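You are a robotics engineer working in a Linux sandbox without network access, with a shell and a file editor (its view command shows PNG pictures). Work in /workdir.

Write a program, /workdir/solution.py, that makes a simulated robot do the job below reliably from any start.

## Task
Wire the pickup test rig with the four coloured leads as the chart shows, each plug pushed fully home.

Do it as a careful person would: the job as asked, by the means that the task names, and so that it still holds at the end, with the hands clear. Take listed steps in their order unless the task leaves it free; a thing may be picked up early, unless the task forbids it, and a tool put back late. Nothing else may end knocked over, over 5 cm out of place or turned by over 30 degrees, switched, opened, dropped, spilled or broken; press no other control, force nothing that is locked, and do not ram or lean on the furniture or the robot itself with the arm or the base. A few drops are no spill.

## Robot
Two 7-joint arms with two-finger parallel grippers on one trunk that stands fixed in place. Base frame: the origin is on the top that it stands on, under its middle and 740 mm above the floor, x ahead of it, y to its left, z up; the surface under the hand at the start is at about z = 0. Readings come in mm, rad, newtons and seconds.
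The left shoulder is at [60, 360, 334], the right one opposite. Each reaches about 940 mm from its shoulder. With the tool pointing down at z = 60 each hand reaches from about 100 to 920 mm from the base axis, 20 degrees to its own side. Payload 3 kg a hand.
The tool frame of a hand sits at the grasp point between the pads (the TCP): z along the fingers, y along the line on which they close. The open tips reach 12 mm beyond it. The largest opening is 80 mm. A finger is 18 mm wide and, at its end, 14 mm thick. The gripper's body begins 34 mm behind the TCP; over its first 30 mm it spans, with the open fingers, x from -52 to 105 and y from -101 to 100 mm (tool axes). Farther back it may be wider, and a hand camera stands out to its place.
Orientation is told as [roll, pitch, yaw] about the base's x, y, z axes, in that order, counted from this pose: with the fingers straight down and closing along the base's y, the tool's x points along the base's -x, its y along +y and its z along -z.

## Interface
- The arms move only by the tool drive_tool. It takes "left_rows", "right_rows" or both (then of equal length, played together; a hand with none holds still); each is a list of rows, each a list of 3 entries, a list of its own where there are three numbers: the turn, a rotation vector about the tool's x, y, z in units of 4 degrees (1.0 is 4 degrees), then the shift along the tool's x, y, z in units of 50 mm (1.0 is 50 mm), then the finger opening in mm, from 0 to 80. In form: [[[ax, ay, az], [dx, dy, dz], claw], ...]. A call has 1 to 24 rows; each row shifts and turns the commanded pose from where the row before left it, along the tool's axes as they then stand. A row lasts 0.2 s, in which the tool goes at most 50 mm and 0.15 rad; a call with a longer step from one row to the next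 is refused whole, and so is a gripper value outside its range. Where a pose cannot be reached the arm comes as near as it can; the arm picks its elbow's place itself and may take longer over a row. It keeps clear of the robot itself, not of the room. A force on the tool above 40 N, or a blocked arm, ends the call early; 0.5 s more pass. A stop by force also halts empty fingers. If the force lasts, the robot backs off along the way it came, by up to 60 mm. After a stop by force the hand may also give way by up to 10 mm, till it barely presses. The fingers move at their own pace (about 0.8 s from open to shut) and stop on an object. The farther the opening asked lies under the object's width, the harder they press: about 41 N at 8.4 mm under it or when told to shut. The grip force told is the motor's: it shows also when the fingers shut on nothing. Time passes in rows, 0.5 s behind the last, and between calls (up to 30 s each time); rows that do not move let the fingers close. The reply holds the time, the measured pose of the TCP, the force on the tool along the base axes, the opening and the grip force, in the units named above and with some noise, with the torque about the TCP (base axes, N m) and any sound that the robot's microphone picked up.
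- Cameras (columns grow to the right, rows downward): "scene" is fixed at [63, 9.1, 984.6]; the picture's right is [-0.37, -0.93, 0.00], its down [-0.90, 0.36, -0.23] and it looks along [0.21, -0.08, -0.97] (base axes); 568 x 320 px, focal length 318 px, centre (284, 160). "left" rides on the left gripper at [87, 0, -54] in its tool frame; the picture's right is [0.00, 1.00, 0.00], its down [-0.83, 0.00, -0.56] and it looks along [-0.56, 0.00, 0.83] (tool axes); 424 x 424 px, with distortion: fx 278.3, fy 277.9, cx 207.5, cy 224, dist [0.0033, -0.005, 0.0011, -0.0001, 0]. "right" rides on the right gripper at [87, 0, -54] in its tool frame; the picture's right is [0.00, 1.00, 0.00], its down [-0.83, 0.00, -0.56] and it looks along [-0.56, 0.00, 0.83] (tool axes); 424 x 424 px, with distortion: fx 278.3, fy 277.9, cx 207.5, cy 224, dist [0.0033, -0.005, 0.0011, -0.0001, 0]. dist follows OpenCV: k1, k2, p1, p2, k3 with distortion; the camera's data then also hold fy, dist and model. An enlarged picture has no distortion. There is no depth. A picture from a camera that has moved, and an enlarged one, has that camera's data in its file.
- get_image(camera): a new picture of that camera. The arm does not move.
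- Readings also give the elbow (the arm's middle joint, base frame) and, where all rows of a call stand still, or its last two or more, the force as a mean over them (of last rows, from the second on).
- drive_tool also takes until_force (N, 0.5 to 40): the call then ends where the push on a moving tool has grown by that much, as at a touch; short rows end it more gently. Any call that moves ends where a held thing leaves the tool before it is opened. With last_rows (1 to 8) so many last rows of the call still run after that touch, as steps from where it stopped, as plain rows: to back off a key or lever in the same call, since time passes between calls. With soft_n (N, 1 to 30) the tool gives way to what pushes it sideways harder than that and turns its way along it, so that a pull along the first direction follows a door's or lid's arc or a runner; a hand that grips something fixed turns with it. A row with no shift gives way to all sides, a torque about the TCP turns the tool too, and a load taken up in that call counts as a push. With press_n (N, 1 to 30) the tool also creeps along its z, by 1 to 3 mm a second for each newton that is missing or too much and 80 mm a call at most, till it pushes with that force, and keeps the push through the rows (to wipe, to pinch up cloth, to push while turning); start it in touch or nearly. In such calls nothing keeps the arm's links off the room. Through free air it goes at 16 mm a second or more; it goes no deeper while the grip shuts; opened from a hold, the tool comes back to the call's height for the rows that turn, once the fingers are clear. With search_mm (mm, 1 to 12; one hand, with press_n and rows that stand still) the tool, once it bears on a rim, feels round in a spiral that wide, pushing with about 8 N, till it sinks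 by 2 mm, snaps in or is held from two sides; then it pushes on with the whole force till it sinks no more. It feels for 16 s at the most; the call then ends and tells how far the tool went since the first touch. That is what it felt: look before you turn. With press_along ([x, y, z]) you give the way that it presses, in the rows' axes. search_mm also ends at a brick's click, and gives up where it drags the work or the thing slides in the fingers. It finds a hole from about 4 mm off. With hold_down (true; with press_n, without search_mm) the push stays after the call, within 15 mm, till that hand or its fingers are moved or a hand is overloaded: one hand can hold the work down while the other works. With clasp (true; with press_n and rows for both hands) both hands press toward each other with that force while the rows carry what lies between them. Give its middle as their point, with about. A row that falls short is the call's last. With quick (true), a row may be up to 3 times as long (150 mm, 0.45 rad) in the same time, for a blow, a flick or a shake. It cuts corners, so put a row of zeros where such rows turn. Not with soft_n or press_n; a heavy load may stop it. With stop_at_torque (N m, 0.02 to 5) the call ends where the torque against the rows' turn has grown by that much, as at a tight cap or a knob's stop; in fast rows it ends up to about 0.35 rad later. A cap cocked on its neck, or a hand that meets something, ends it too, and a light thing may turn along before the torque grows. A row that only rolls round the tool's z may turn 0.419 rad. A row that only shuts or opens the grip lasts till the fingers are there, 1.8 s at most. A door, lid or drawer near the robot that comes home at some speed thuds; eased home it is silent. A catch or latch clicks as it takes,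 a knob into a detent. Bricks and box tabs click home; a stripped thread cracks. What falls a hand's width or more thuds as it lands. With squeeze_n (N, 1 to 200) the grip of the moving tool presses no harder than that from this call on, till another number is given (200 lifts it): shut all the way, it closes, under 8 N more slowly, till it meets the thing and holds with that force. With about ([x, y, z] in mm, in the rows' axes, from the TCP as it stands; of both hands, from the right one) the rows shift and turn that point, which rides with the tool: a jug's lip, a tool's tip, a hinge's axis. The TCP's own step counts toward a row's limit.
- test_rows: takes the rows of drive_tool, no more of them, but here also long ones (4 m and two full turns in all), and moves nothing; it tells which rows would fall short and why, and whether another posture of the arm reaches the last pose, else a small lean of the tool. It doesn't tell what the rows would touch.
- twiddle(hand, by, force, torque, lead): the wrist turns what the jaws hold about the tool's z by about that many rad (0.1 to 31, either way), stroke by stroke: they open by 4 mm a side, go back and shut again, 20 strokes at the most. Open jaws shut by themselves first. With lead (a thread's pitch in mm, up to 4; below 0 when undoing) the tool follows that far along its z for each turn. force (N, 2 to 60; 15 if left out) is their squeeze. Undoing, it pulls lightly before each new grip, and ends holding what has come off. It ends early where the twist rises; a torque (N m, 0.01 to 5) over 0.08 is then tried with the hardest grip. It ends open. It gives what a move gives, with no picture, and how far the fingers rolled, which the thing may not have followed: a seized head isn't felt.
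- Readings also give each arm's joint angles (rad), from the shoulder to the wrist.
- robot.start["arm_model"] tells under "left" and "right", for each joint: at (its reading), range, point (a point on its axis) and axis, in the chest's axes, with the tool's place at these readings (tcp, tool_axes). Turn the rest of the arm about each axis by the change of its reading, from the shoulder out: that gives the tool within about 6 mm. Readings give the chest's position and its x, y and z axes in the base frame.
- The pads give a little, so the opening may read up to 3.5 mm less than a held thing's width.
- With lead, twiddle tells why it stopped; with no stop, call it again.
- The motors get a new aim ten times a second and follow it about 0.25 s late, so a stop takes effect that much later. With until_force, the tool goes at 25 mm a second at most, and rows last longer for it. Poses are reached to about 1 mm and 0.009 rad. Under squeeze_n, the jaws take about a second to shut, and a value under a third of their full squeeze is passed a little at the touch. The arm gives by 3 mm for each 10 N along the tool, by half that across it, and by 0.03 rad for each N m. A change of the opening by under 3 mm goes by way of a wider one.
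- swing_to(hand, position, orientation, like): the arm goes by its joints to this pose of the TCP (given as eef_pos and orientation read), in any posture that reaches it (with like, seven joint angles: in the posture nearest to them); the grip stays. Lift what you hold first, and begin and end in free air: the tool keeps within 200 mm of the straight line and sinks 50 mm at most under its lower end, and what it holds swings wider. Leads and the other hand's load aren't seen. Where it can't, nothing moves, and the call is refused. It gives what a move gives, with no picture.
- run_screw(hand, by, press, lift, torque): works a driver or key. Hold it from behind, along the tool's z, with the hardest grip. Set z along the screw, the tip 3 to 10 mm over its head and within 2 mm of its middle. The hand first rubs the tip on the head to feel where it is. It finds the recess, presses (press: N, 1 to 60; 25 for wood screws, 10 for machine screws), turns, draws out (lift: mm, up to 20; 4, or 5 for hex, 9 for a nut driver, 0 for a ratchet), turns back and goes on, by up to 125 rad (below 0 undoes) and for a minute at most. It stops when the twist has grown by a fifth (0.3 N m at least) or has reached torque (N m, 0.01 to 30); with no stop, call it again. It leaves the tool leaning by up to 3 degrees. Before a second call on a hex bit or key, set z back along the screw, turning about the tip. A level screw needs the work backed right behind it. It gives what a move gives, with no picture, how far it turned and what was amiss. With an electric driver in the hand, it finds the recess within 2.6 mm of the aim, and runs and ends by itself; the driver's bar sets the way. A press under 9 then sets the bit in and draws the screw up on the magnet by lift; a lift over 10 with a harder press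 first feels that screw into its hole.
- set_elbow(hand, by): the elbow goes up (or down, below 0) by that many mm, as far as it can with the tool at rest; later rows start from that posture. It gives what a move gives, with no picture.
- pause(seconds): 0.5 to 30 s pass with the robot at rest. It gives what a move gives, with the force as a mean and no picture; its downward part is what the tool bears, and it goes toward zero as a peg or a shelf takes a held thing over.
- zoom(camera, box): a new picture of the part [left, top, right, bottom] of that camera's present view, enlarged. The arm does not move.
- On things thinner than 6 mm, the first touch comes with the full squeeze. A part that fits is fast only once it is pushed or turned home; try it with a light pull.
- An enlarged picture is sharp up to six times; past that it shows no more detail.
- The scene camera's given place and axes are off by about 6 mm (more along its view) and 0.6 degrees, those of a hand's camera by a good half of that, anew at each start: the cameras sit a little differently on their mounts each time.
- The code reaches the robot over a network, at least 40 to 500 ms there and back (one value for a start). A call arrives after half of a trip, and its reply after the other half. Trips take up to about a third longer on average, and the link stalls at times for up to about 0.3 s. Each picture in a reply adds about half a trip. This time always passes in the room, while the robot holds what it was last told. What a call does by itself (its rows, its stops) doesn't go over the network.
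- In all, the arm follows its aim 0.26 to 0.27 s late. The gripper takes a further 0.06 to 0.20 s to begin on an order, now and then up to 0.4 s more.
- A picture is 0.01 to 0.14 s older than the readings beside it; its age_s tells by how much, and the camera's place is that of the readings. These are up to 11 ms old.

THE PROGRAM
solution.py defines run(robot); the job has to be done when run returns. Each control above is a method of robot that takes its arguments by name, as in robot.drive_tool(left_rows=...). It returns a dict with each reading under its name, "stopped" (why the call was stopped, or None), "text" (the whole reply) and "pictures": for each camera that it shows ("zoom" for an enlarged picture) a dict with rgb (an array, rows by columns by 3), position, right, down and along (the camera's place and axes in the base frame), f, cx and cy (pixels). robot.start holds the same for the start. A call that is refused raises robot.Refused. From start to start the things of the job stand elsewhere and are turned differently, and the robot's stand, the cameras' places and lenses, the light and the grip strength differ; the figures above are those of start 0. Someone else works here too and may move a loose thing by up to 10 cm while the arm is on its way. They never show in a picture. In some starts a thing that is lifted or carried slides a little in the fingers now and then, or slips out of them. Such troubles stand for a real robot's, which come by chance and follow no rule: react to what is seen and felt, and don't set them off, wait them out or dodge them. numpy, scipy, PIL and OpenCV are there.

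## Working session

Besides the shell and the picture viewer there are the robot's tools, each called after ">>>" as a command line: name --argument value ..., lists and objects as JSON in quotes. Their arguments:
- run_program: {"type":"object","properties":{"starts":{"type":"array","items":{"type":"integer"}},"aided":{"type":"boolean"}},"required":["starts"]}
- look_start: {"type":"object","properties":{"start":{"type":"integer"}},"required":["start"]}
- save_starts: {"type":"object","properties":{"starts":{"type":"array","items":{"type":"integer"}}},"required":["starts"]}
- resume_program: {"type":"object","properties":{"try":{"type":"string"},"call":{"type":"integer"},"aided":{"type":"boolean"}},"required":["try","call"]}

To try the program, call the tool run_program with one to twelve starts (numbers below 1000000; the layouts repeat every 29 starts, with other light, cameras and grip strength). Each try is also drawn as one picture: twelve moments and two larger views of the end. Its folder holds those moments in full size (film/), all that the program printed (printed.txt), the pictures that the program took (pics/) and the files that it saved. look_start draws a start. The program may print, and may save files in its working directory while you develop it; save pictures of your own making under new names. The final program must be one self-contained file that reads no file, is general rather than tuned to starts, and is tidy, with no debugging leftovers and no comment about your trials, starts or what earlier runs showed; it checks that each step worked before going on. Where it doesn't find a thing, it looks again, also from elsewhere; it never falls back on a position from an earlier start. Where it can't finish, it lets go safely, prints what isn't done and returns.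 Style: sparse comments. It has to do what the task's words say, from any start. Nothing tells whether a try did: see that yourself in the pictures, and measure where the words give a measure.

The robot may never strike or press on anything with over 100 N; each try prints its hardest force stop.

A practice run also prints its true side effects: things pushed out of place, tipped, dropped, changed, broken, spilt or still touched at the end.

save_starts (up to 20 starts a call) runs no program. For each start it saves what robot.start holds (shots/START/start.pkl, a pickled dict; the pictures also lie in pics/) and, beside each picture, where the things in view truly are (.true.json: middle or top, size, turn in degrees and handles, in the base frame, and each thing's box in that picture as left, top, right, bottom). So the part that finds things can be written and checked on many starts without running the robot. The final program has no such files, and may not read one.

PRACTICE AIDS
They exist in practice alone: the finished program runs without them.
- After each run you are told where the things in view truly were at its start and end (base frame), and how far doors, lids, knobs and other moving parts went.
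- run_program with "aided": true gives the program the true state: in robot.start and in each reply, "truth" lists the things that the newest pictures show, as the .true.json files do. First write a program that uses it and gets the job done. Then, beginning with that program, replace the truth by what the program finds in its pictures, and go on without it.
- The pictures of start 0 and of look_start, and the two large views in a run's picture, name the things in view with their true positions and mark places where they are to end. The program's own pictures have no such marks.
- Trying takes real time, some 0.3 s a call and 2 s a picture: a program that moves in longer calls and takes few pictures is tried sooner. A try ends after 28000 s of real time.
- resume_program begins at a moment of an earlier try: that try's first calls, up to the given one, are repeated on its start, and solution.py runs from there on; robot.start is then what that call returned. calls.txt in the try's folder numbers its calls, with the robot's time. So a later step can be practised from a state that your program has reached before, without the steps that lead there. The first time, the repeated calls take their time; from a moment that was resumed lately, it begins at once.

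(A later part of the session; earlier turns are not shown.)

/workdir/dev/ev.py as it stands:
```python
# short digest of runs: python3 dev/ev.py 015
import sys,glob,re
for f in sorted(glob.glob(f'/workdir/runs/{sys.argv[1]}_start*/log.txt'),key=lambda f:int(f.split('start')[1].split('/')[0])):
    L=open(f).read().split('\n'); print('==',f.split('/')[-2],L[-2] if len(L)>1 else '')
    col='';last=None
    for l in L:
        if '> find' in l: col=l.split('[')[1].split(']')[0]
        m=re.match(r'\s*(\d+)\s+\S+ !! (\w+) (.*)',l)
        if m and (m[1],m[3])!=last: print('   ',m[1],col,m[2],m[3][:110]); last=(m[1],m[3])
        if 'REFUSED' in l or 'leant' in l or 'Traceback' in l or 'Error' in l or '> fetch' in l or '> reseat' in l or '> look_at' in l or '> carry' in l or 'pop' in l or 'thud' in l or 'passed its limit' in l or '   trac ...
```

>>> run_program --starts '[2,7,16,10,1,21]' --aided true

```text
start 2: the program ran to its end; ended at 858 s after 447 calls; force stops 0; side effects: none; picture: runs/023_start2/film.png
truly, at the start (base frame, mm): red patch lead middle [208.0, 126.0, 3.0]; red jack plug middle [175.0, -7.0, 7.0], turned -179.0 degrees; red jack plug middle [214.0, -11.0, 7.0], turned -29.0 degrees; yellow patch lead middle [361.0, 108.0, 3.0]; yellow jack plug middle [324.0, -10.0, 7.0], turned 153.0 degrees; yellow jack plug middle [358.0, -31.0, 7.0], turned -62.0 degrees; blue patch lead middle [265.0, -349.0, 3.0]; blue jack plug middle [204.0, -226.0, 7.0], turned 10.0 degrees; blue jack plug middle [242.0, -213.0, 7.0], turned 4.0 degrees; white patch lead middle [331.0, -311.0, 3.0]; white jack plug middle [310.0, -176.0, 7.0], turned -7.0 degrees; white jack plug middle [350.0, -175.0, 7.0], turned -7.0 degrees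; wiring chart middle [597.0, -196.0, 133.0], turned -92.0 degrees
truly, at the end (base frame, mm): red patch lead middle [359.0, 30.0, 90.0]; red jack plug middle [410.0, -109.0, 51.0], turned 6.0 degrees; red jack plug middle [410.0, 150.0, 51.0], turned 88.0 degrees; yellow patch lead middle [368.0, -18.0, 85.0]; yellow jack plug middle [410.0, 90.0, 51.0], turned 96.0 degrees; yellow jack plug middle [410.0, -151.0, 51.0], turned 98.0 degrees; blue patch lead middle [360.0, -23.0, 151.0]; blue jack plug middle [410.0, -67.0, 51.0], turned 91.0 degrees; blue jack plug middle [410.0, 30.0, 51.0], turned -58.0 degrees; white patch lead middle [364.0, -242.0, 158.0]; white jack plug middle [410.0, -290.0, 51.0], turned 87.0 degrees; white jack plug middle [410.0, -193.0, 51.0], turned 70.0 degrees
All plugs are home.
{'white': 1, 'yellow': 1}

start 7: the program ran to its end; ended at 1382 s after 817 calls; force stops 2, the hardest at 43 N; side effects: none; picture: runs/023_start7/film.png
truly, at the start (base frame, mm): red patch lead middle [63.0, 94.0, 3.0]; red jack plug middle [110.0, -35.0, 7.0], turned -145.0 degrees; red jack plug middle [145.0, -16.0, 7.0], turned 5.0 degrees; yellow patch lead middle [198.0, 126.0, 3.0]; yellow jack plug middle [257.0, 3.0, 7.0], turned -139.0 degrees; yellow jack plug middle [290.0, 25.0, 7.0], turned -133.0 degrees; blue patch lead middle [194.0, -340.0, 3.0]; blue jack plug middle [176.0, -204.0, 7.0], turned -9.0 degrees; blue jack plug middle [216.0, -204.0, 7.0], turned -15.0 degrees; white patch lead middle [268.0, -308.0, 3.0]; white jack plug middle [264.0, -171.0, 7.0], turned -14.0 degrees; white jack plug middle [304.0, -176.0, 7.0], turned -14.0 degrees; wiring chart middle [547.0, -165.0, 133.0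], turned -95.0 degrees
truly, at the end (base frame, mm): red patch lead middle [349.0, -3.0, 84.0]; red jack plug middle [360.0, -109.0, 51.0], turned -165.0 degrees; red jack plug middle [360.0, 150.0, 51.0], turned -90.0 degrees; yellow patch lead middle [324.0, -25.0, 74.0]; yellow jack plug middle [360.0, 90.0, 51.0], turned 91.0 degrees; yellow jack plug middle [360.0, -151.0, 51.0], turned 147.0 degrees; blue patch lead middle [297.0, -44.0, 140.0]; blue jack plug middle [360.0, 30.0, 51.0], turned 99.0 degrees; blue jack plug middle [360.0, -67.0, 51.0], turned 90.0 degrees; white patch lead middle [284.0, -245.0, 93.0]; white jack plug middle [360.0, -290.0, 51.0], turned 89.0 degrees; white jack plug middle [360.0, -193.0, 51.0], turned 87.0 degrees
All plugs are home.
{'white': 3, 'red': 3, 'blue': 6}

start 16: the program ran to its end; ended at 1012 s after 627 calls; force stops 0; side effects: none; picture: runs/023_start16/film.png
truly, at the start (base frame, mm): red patch lead middle [264.0, 74.0, 5.0]; red jack plug middle [176.0, -34.0, 7.0], turned -27.0 degrees; red jack plug middle [214.0, -50.0, 7.0], turned -34.0 degrees; yellow patch lead middle [301.0, 125.0, 4.0]; yellow jack plug middle [319.0, -11.0, 7.0], turned -170.0 degrees; yellow jack plug middle [358.0, 1.0, 7.0], turned -162.0 degrees; blue patch lead middle [217.0, -427.0, 3.0]; blue jack plug middle [213.0, -290.0, 7.0], turned -16.0 degrees; blue jack plug middle [253.0, -294.0, 7.0], turned -28.0 degrees; white patch lead middle [288.0, -323.0, 3.0]; white jack plug middle [321.0, -189.0, 7.0], turned -35.0 degrees; white jack plug middle [355.0, -210.0, 7.0], turned 153.0 degrees; wiring chart middle [626.0, -144.0, 133.0], turned -89.0 degrees
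truly, at the end (base frame, mm): red patch lead middle [387.0, -34.0, 89.0]; red jack plug middle [410.0, -159.0, 51.0], turned -71.0 degrees; red jack plug middle [410.0, 100.0, 51.0], turned -96.0 degrees; yellow patch lead middle [382.0, -80.0, 89.0]; yellow jack plug middle [410.0, 40.0, 51.0], turned 104.0 degrees; yellow jack plug middle [410.0, -201.0, 51.0], turned -9.0 degrees; blue patch lead middle [368.0, -114.0, 56.0]; blue jack plug middle [410.0, -20.0, 51.0], turned 126.0 degrees; blue jack plug middle [410.0, -117.0, 51.0], turned 91.0 degrees; white patch lead middle [377.0, -335.0, 65.0]; white jack plug middle [410.0, -243.0, 51.0], turned 89.0 degrees; white jack plug middle [410.0, -340.0, 51.0], turned 145.0 degrees
All plugs are home.
{'white': 1, 'yellow': 5, 'blue': 2}

start 10: the program ran to its end; ended at 849 s after 404 calls; force stops 0; side effects: none; picture: runs/023_start10/film.png
truly, at the start (base frame, mm): red patch lead middle [274.0, 172.0, 3.0]; red jack plug middle [206.0, 54.0, 7.0], turned 167.0 degrees; red jack plug middle [243.0, 39.0, 7.0], turned -47.0 degrees; yellow patch lead middle [351.0, 110.0, 3.0]; yellow jack plug middle [322.0, -15.0, 7.0], turned 165.0 degrees; yellow jack plug middle [359.0, -28.0, 7.0], turned -37.0 degrees; blue patch lead middle [229.0, -340.0, 3.0]; blue jack plug middle [178.0, -212.0, 7.0], turned 5.0 degrees; blue jack plug middle [217.0, -203.0, 7.0], turned -1.0 degrees; white patch lead middle [332.0, -296.0, 3.0]; white jack plug middle [297.0, -168.0, 7.0], turned 11.0 degrees; white jack plug middle [336.0, -158.0, 7.0], turned 10.0 degrees; wiring chart middle [627.0, -77.0, 133.0], turned -92.0 degrees; pickup cover middle [385.0, 355.0, 17.0], turned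 -90.0 degrees
truly, at the end (base frame, mm): red patch lead middle [361.0, 28.0, 86.0]; red jack plug middle [410.0, -109.0, 51.0], turned 14.0 degrees; red jack plug middle [410.0, 150.0, 51.0], turned 89.0 degrees; yellow patch lead middle [375.0, -21.0, 76.0]; yellow jack plug middle [410.0, 90.0, 51.0], turned 89.0 degrees; yellow jack plug middle [410.0, -151.0, 51.0], turned 118.0 degrees; blue patch lead middle [342.0, -41.0, 136.0]; blue jack plug middle [410.0, 30.0, 51.0], turned 66.0 degrees; blue jack plug middle [410.0, -67.0, 51.0], turned 92.0 degrees; white patch lead middle [346.0, -251.0, 132.0]; white jack plug middle [410.0, -193.0, 51.0], turned 170.0 degrees; white jack plug middle [410.0, -290.0, 51.0], turned 89.0 degrees
All plugs are home.
{'yellow': 1}

start 1: the program ran to its end; ended at 716 s after 445 calls; force stops 0; side effects: none; picture: runs/023_start1/film.png
truly, at the start (base frame, mm): red patch lead middle [163.0, 44.0, 3.0]; red jack plug middle [139.0, -91.0, 7.0], turned -175.0 degrees; red jack plug middle [179.0, -92.0, 7.0], turned -24.0 degrees; yellow patch lead middle [348.0, 126.0, 3.0]; yellow jack plug middle [300.0, 1.0, 7.0], turned 164.0 degrees; yellow jack plug middle [337.0, -12.0, 7.0], turned 170.0 degrees; blue patch lead middle [236.0, -269.0, 3.0]; blue jack plug middle [219.0, -133.0, 7.0], turned -10.0 degrees; blue jack plug middle [259.0, -134.0, 7.0], turned -16.0 degrees; white patch lead middle [347.0, -304.0, 3.0]; white jack plug middle [303.0, -178.0, 7.0], turned 14.0 degrees; white jack plug middle [341.0, -166.0, 7.0], turned 13.0 degrees; wiring chart middle [629.0, 18.0, 133.0], turned -91.0 degrees
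truly, at the end (base frame, mm): red patch lead middle [378.0, 16.0, 125.0]; red jack plug middle [410.0, 150.0, 51.0], turned -145.0 degrees; red jack plug middle [410.0, -109.0, 51.0], turned -90.0 degrees; yellow patch lead middle [363.0, -20.0, 75.0]; yellow jack plug middle [410.0, -151.0, 51.0], turned 20.0 degrees; yellow jack plug middle [410.0, 90.0, 51.0], turned 88.0 degrees; blue patch lead middle [364.0, -77.0, 125.0]; blue jack plug middle [410.0, 30.0, 51.0], turned 118.0 degrees; blue jack plug middle [410.0, -67.0, 51.0], turned 94.0 degrees; white patch lead middle [361.0, -210.0, 130.0]; white jack plug middle [410.0, -193.0, 51.0], turned 164.0 degrees; white jack plug middle [410.0, -290.0, 51.0], turned 89.0 degrees
All plugs are home.
{'red': 2}

start 21: the program ran to its end; ended at 1182 s after 694 calls; force stops 5, the hardest at 51 N; side effects: none; picture: runs/023_start21/film.png
truly, at the start (base frame, mm): red patch lead middle [209.0, 125.0, 3.0]; red jack plug middle [219.0, -12.0, 7.0], turned -160.0 degrees; red jack plug middle [258.0, -3.0, 7.0], turned -10.0 degrees; yellow patch lead middle [326.0, 117.0, 3.0]; yellow jack plug middle [314.0, -19.0, 7.0], turned -170.0 degrees; yellow jack plug middle [354.0, -17.0, 7.0], turned -164.0 degrees; blue patch lead middle [297.0, -320.0, 3.0]; blue jack plug middle [211.0, -209.0, 7.0], turned 22.0 degrees; blue jack plug middle [257.0, -193.0, 7.0], turned -44.0 degrees; white patch lead middle [348.0, -267.0, 4.0]; white jack plug middle [312.0, -138.0, 7.0], turned -161.0 degrees; white jack plug middle [357.0, -127.0, 7.0], turned -175.0 degrees; wiring chart middle [604.0, -63.0, 133.0], turned -93.0 degrees; pickup cover middle [385.0, 355.0, 17.0],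 turned -90.0 degrees
truly, at the end (base frame, mm): red patch lead middle [358.0, 16.0, 82.0]; red jack plug middle [410.0, -109.0, 52.0], turned 4.0 degrees; red jack plug middle [410.0, 150.0, 52.0], turned 95.0 degrees; yellow patch lead middle [368.0, -14.0, 99.0]; yellow jack plug middle [410.0, 90.0, 51.0], turned 93.0 degrees; yellow jack plug middle [410.0, -151.0, 51.0], turned 90.0 degrees; blue patch lead middle [345.0, -51.0, 81.0]; blue jack plug middle [410.0, 30.0, 51.0], turned 97.0 degrees; blue jack plug middle [410.0, -67.0, 51.0], turned 84.0 degrees; white patch lead middle [385.0, -301.0, 79.0]; white jack plug middle [410.0, -193.0, 51.0], turned 93.0 degrees; white jack plug middle [410.0, -290.0, 51.0], turned 59.0 degrees
All plugs are home.
{'white': 5, 'yellow': 7}
```

```bash
cd /workdir && python3 dev/ev.py 023 2>&1 | head -200
```

```text
== 023_start1 445 715.0 real 1415
    221 red look_again there is no room for the fingers
    223 red wire there is no room for the fingers
   * red 230 367.2  230 367.2 > look_at_socket [5]
   * red 251 377.5  251 377.5 > fetch [red]
   * red 264 403.9  ay([ -0. ,   3.6, 162.1]), 0.7)> <red [ 186.9 -129.8    7.7] [-0.931  0.307 -0.195] 0.92> [ 37.7 104.8  -0. ]]
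== 023_start2 447 854.9 real 1445
   * white  76 140.0   76 140.0 > fetch [white]
   * white  91 169.0    0. ,    0. , -170.2]), 3.3)> <white [ 353.4 -176.9    7. ] [-0.164  0.986  0.   ] 0.89> [-54.   26.9   0. ]]
   * yellow 177 337.2  177 337.2 > look_at_socket [1]
   * yellow 188 347.4  188 347.4 > fetch [yellow]
   * yellow 201 372.7  array([ 0. ,  0. , 72.9]), 3.3)> <yellow [356.4 -30.6   7. ] [-0.279 -0.96   0.   ] 0.80> [-57.  -19.4   0. ]]
   * yellow 253 473.3  253 473.3 > look_at_socket [1]
   * red 298 559.7  298 559.7 > look_at_socket [0]
   * red 301 569.3  301 569.3 > look_at_socket [1]
   * red 343 652.3  343 652.3 > look_at_socket [0]
   * red 346 662.0  346 662.0 > look_at_socket [1]
   * red 351 671.7  351 671.7 > look_at_socket [4]
   * blue 395 755.4  395 755.4 > look_at_socket [0]
   * blue 398 764.8  398 764.8 > look_at_socket [1]
   * blue 403 774.3  403 774.3 > look_at_socket [3]
== 023_start7 800 1379.8 real 2695
   * white  80 140.0   80 140.0 > fetch [white]
    93 white look_again there is no room for the fingers
    95 white relocate there is no room for the fingers
   * white 104 175.3  104 175.3 > fetch [white]
    117 white look_again there is no room for the fingers
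    119 white relocate there is no room for the fingers
   * white 128 210.3  128 210.3 > fetch [white]
   * white 137 226.7  137 226.7    trace 222 [ 311.7 -213.8    3.2] [ 276.1 -392.    20.5] [ 3.  4.  3.  7. 26. 43. 44. 24.]
   * white 137 226.7    0. ,    0. , -115.1]), 7.7)> <white [ 307.7 -177.5    7. ] [-0.125  0.992  0.   ] 0.83> [-57.9  52.5   0. ]]
   * red 336 574.7  336 574.7 > fetch [red]
   * red 345 595.7  345 595.7    trace 222 [148.9   2.2   4.3] [286.7 149.5  15.1] [ 4.  5.  7.  8. 10.  4.  1. 10.]
   * red 345 595.7  ay([   0. ,    0. , -139.2]), 1.9)> <red [122.9 -18.7   7. ] [-0.776 -0.631  0.   ] 0.80> [101.9  -6.3   0. ]]
    386 red hand_over the right arm has no free way
    388 red wire the right arm has no free way
   * red 389 704.0  t on something, up to 24 N stopped in row 4 (right hand): the arm was blocked (upper arm on something outside)
   * red 461 832.0  d in row 3 (right hand): the force on the tool passed its limit at 43 N (the readings are from after the stop)
   * red 462 836.0   0.1] [ 420.1 -329.7  500.1] F [-0.8  0.8 -1. ] g 47.2 q [ 0.  -0.6  0.   2.2  0.   1.5 -1.9] heard: pop, thud
   * red 467 837.4  467 837.4 > look_at_socket [4]
   * red 488 851.0  488 851.0 > fetch [red]
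   * red 497 871.0  497 871.0    trace 222 [ 419.7 -106.8   54.6] [338.2 -14.4  61.3] [55. 69. 73. 51. 45. 45. 49. 58.]
   * red 497 871.0  ay([ 0. ,  0. , 41.5]), 7.4)> <red [ 419.7 -137.8   51.6] [-0.039 -0.991 -0.131] 0.88> [-195.    87.8   -0. ]]
   * red 506 921.3   in row 24 (right hand): the force on the tool passed its limit at 40 N (the readings are from after the stop)
   * blue 607 1078.5 USED swing_to [ 155.2 -177.8  205. ] [ 1.4  0.2  0.   2.2 -0.   0.8  0.8] it found no way there; nothing moved
   * blue 608 1087.5 USED swing_to [ 155.2 -177.8  205. ] [ 1.4  0.2  0.   2.2 -0.   0.8  0.8] it found no way there; nothing moved
   * blue 609 1090.2 USED swing_to [ 155.2 -177.8  205. ] [ 1.4  0.2  0.   2.2 -0.   0.8  0.8] it found no way there; nothing moved
   * blue 610 1091.7 USED swing_to [ 155.2 -177.8  205. ] [ 1.4  0.2  0.   2.2 -0.   0.8  0.8] it found no way there; nothing moved
   * blue 611 1093.2 USED swing_to [ 155.2 -177.8  205. ] [ 1.4  0.2  0.   2.2 -0.   0.8  0.8] it found no way there; nothing moved
    611 blue look_again the left arm found no way
    613 blue wire the left arm found no way
   * blue 628 1098.1 628 1098.1 > fetch [blue]
   * blue 641 1128.5 rray([  0. ,   0. , -29.5]), 0.7)> <blue [ 175.4 -192.8    7. ] [-0.866  0.5    0.   ] 0.81> [24.3 42.8  0. ]]
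   * blue 641 1128.5 USED swing_to [ 185.4 -198.7   30.4] [ 1.4  0.4 -0.   2.1  0.   0.6  0.8] it found no way there; nothing moved
    642 blue take the left hand fell short
    644 blue carry the left hand fell short
   * blue 657 1141.2 USED swing_to [ 154.8 -179.   205. ] [ 1.5  0.2 -0.1  2.2  0.   0.8  0.8] it found no way there; nothing moved
   * blue 658 1148.3 USED swing_to [ 154.8 -179.   205. ] [ 1.5  0.2 -0.1  2.2  0.   0.8  0.8] it found no way there; nothing moved
   * blue 659 1150.2 USED swing_to [ 154.8 -179.   205. ] [ 1.5  0.2 -0.1  2.2  0.   0.8  0.8] it found no way there; nothing moved
   * blue 660 1151.8 USED swing_to [ 154.8 -179.   205. ] [ 1.5  0.2 -0.1  2.2  0.   0.8  0.8] it found no way there; nothing moved
   * blue 661 1153.3 USED swing_to [ 154.8 -179.   205. ] [ 1.5  0.2 -0.1  2.2  0.   0.8  0.8] it found no way there; nothing moved
    661 blue look_again the left arm found no way
    663 blue wire the left arm found no way
   * blue 678 1158.2 678 1158.2 > fetch [blue]
   * blue 691 1190.7 rray([  0. ,   0. , -29.8]), 0.7)> <blue [ 176.2 -192.4    7. ] [-0.866  0.501  0.   ] 0.86> [23.6 42.4  0. ]]
   * blue 691 1190.7 USED swing_to [ 185.  -198.6   30.4] [ 1.4  0.4 -0.   2.2  0.   0.6  0.8] it found no way there; nothing moved
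    692 blue take the left hand fell short
    694 blue carry the left hand fell short
   * blue 709 1205.0 USED swing_to [ 154.1 -178.4  205. ] [ 1.4  0.2  0.   2.2 -0.   0.8  0.8] it found no way there; nothing moved
   * blue 710 1213.3 USED swing_to [ 154.1 -178.4  205. ] [ 1.4  0.2  0.   2.2 -0.   0.8  0.8] it found no way there; nothing moved
   * blue 711 1216.0 USED swing_to [ 154.1 -178.4  205. ] [ 1.4  0.2  0.   2.2 -0.   0.8  0.8] it found no way there; nothing moved
   * blue 712 1217.5 USED swing_to [ 154.1 -178.4  205. ] [ 1.4  0.2  0.   2.2 -0.   0.8  0.8] it found no way there; nothing moved
   * blue 713 1219.1 USED swing_to [ 154.1 -178.4  205. ] [ 1.4  0.2  0.   2.2 -0.   0.8  0.8] it found no way there; nothing moved
    713 blue look_again the left arm found no way
    715 blue wire the left arm found no way
   * blue 728 1224.1 728 1224.1 > fetch [blue]
   * blue 737 1245.1 37 1245.1    trace 222 [ 205.3 -207.7    8.4] [ 323.4 -237.6  161.6] [  8.  17.  37.  62.  88. 115. 141. 160.]
   * blue 737 1245.1 rray([  0. ,   0. , -32.2]), 4.5)> <blue [ 176.2 -192.7    7. ] [-0.866  0.5    0.   ] 0.84> [23.5 42.7  0. ]]
== 023_start10 404 844.4 real 1389
   * yellow 169 344.9  169 344.9 > fetch [yellow]
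   * yellow 182 378.4  array([ 0. ,  0. , 62.4]), 4.2)> <yellow [359.3 -29.    7. ] [-0.173 -0.985  0.   ] 0.80> [-59.5 -21.    0. ]]
== 023_start16 627 1010.9 real 2045
   * white  86 130.5   86 130.5 > fetch [white]
   * white  99 153.7   99 153.7    trace 222 [ 364.4 -243.2   21.8] [ 400.7 -415.3   79.4] [22. 33. 44. 52. 57. 60. 68. 78.]
   * white  99 153.7  ([  0. ,   0. , -95.5]), 6.6)> <white [ 364.8 -210.8   10.5] [-0.016  0.931 -0.364] 0.89> [-89.9  60.8  -0. ]]
   * yellow 198 338.6  198 338.6 > fetch [yellow]
    211 yellow look_again the plug is not where it was seen
    213 yellow relocate the plug is not where it was seen
   * yellow 226 367.9  226 367.9 > fetch [yellow]
    239 yellow look_again the plug is not where it was seen
    241 yellow relocate the plug is not where it was seen
   * yellow 254 399.2  254 399.2 > fetch [yellow]
   * yellow 263 414.6  263 414.6    trace 222 [362.5  36.6   8. ] [338.5 197.5  86.9] [ 8.  9.  9. 15. 29. 44. 61. 83.]
   * yellow 263 414.6  ay([  0. ,   0. , 100.9]), 8.2)> <yellow [363.5   2.9   7. ] [ 0.04  -0.999  0.   ] 0.91> [-63.7 -77.9   0. ]]
    270 yellow take the fingers did not close on what they should
    272 yellow carry the fingers did not close on what they should
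   * yellow 285 451.4  285 451.4 > fetch [yellow]
   * yellow 298 474.2  [   0. ,    0. , -176.8]), 3.8)> <yellow [360.    1.7   7. ] [ 0.025 -1.     0.   ] 0.89> [-85.1 -51.7   0. ]]
   * blue 448 719.2  448 719.2 > fetch [blue]
    460 blue look_again there is no room for the fingers
    462 blue wire there is no room for the fingers
   * blue 475 753.0  475 753.0 > fetch [blue]
   * blue 489 778.7  y([  0. ,  -4.5, -26. ]), 0.7)> <blue [ 289.3 -323.3   12.6] [-0.858  0.427 -0.284] 0.92> [-39.4  48.3  -0. ]]
   * blue 510 821.1  510 821.1 > fetch [blue]
   * yellow 558 900.3  558 900.3 > fetch [yellow]
   * yellow 571 921.9  ay([  0. ,  19.3, 162. ]), 5.2)> <yellow [346.3 -24.   23.1] [ 0.83  -0.277  0.484] 0.58> [-96.5 -26.   -0. ]]
    577 yellow take the fingers did not close on what they should
    579 yellow carry the fingers did not close on what they should
== 023_start21 694 1181.2 real 2391
   * white  74 127.7   74 127.7 > fetch [white]
   * white  83 142.9   83 142.9    trace 222 [ 365.  -159.9    7.4] [ 332.  -338.2   52.5] [ 7.  6. 10. 17. 24. 31. 40. 50.]
   * white  83 142.9  ([  0. ,   0. , -85.8]), 5.7)> <white [ 361.8 -126.9    7. ] [-0.111  0.994  0.   ] 0.92> [-62.1  51.9   0. ]]
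    89 white take the fingers came down on something
    91 white carry the fingers came down on something
   * white 100 180.6  100 180.6 > fetch [white]
   * white 110 196.9  110 196.9    trace 222 [ 365.2 -157.     5.9] [ 327.2 -328.    13.6] [ 6.  6.  1. 14. 28. 25. 23. 17.]
   * white 110 196.9  ([  0. ,   0. , -95.2]), 6.8)> <white [ 359.3 -125.3    7. ] [-0.197  0.98   0.   ] 0.87> [-59.6  50.3   0. ]]
    117 white take the fingers came down on something
    119 white carry the fingers came down on something
   * white 128 235.4  128 235.4 > fetch [white]
   * white 138 251.1  138 251.1    trace 222 [ 367.  -156.7    5.9] [ 322.4 -324.9    1.1] [ 6.  4.  1. 13. 29. 33. 29.  6.]
   * white 138 251.1  ([  0. ,   0. , -95.3]), 5.4)> <white [ 361.3 -124.9    7. ] [-0.193  0.981  0.   ] 0.88> [-61.6  49.9   0. ]]
    145 white take the fingers came down on something
    147 white carry the fingers came down on something
   * white 156 288.8  156 288.8 > fetch [white]
   * white 167 305.7  167 305.7    trace 222 [ 367.5 -158.9    6.4] [ 323.1 -324.4    3.7] [ 6.  4.  1. 16. 33. 37. 33. 10.]
   * white 167 305.7    0. ,    0. , -124.9]), 8.3)> <white [ 361.2 -125.9    7. ] [-0.188  0.982  0.   ] 0.90> [-61.5  75.9   0. ]]
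   * yellow 227 431.1  227 431.1 > fetch [yellow]
   * yellow 240 455.8  4] stopped (right hand): the force on the tool passed its limit at 40 N (the readings are from after the stop)
    240 yellow take the right hand was stopped: stopped (right hand): the force on the tool passed its limit at 40 N (the readings
   * yellow 240 455.8  ol passed its limit at 40 N (the readings are from after the stop); the commanded pose is now the measured one
    242 yellow wire the right hand was stopped: stopped (right hand): the force on the tool passed its limit at 40 N (the readings
   * yellow 242 455.8  ol passed its limit at 40 N (the readings are from after the stop); the commanded pose is now the measured one
   * yellow 242 455.8  ol passed its limit at 40 N (the readings are from after the stop); the commanded pose is now the measured one
   * yellow 258 479.9  .2] stopped (left hand): the force on the tool passed its limit at 51 N (the readings are from after the stop)
    258 yellow take the left hand was stopped: stopped (left hand): the force on the tool passed its limit at 51 N (the readings a
   * yellow 258 479.9  ol passed its limit at 51 N (the readings are from after the stop); the commanded pose is now the measured one
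    260 yellow wire the left hand was stopped: stopped (left hand): the force on the tool passed its limit at 51 N (the readings a
   * yellow 260 479.9  ol passed its limit at 51 N (the readings are from after the stop); the commanded pose is now the measured one
   * yellow 271 491.1  271 491.1 > fetch [yellow]
   * yellow 280 505.0  280 505.0    trace 222 [366.5  23.    6.3] [338.4 203.5  23.1] [ 6.  5.  4. 18. 40. 50. 47. 27.]
   * yellow 280 505.0  rray([  0. ,   0. , 131.1]), 13.7)> <yellow [360.6 -15.3   7. ] [-0.14 -0.99  0.  ] 0.86> [-61.  -59.7   0. ]]
    288 yellow take the fingers did not close on what they should
    290 yellow carry the fingers did not close on what they should
    309 yellow take the fingers came down on something
    311 yellow wire the fingers came down on something
   * white 478 844.6  478 844.6 > fetch [white]
   * white 495 870.8  ray([0. , 0. , 3.6]), 2.9)> <white [ 349.9 -140.5    7. ] [-0.052  0.999  0.   ] 0.87> [-100.2   -9.5    0. ]]
    560 yellow take the fingers came down on something
    562 yellow wire the fingers came down on something
   * yellow 580 1000.1 .2] stopped (left hand): the force on the tool passed its limit at 40 N (the readings are from after the stop)
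    580 yellow take the left hand was stopped: stopped (left hand): the force on the tool passed its limit at 40 N (the readings a
   * yellow 580 1000.1 ol passed its limit at 40 N (the readings are from after the stop); the commanded pose is now the measured one
    582 yellow wire the left hand was stopped: stopped (left hand): the force on the tool passed its limit at 40 N (the readings a
   * yellow 582 1000.1 ol passed its limit at 40 N (the readings are from after the stop); the commanded pose is now the measured one
   * yellow 595 1011.3 595 1011.3 > fetch [yellow]
   * yellow 608 1029.6 [  0. ,   0. , 172.2]), 7.8)> <yellow [355.  -14.5   7. ] [-0.144 -0.99   0.   ] 0.74> [-105.3   14.5    0. ]]
   * yellow 637 1082.4 d in row 3 (right hand): the force on the tool passed its limit at 42 N (the readings are from after the stop)
   * yellow 638 1083.7 9] stopped (right hand): the force on the tool passed its limit at 47 N (the readings are from after the stop)
```

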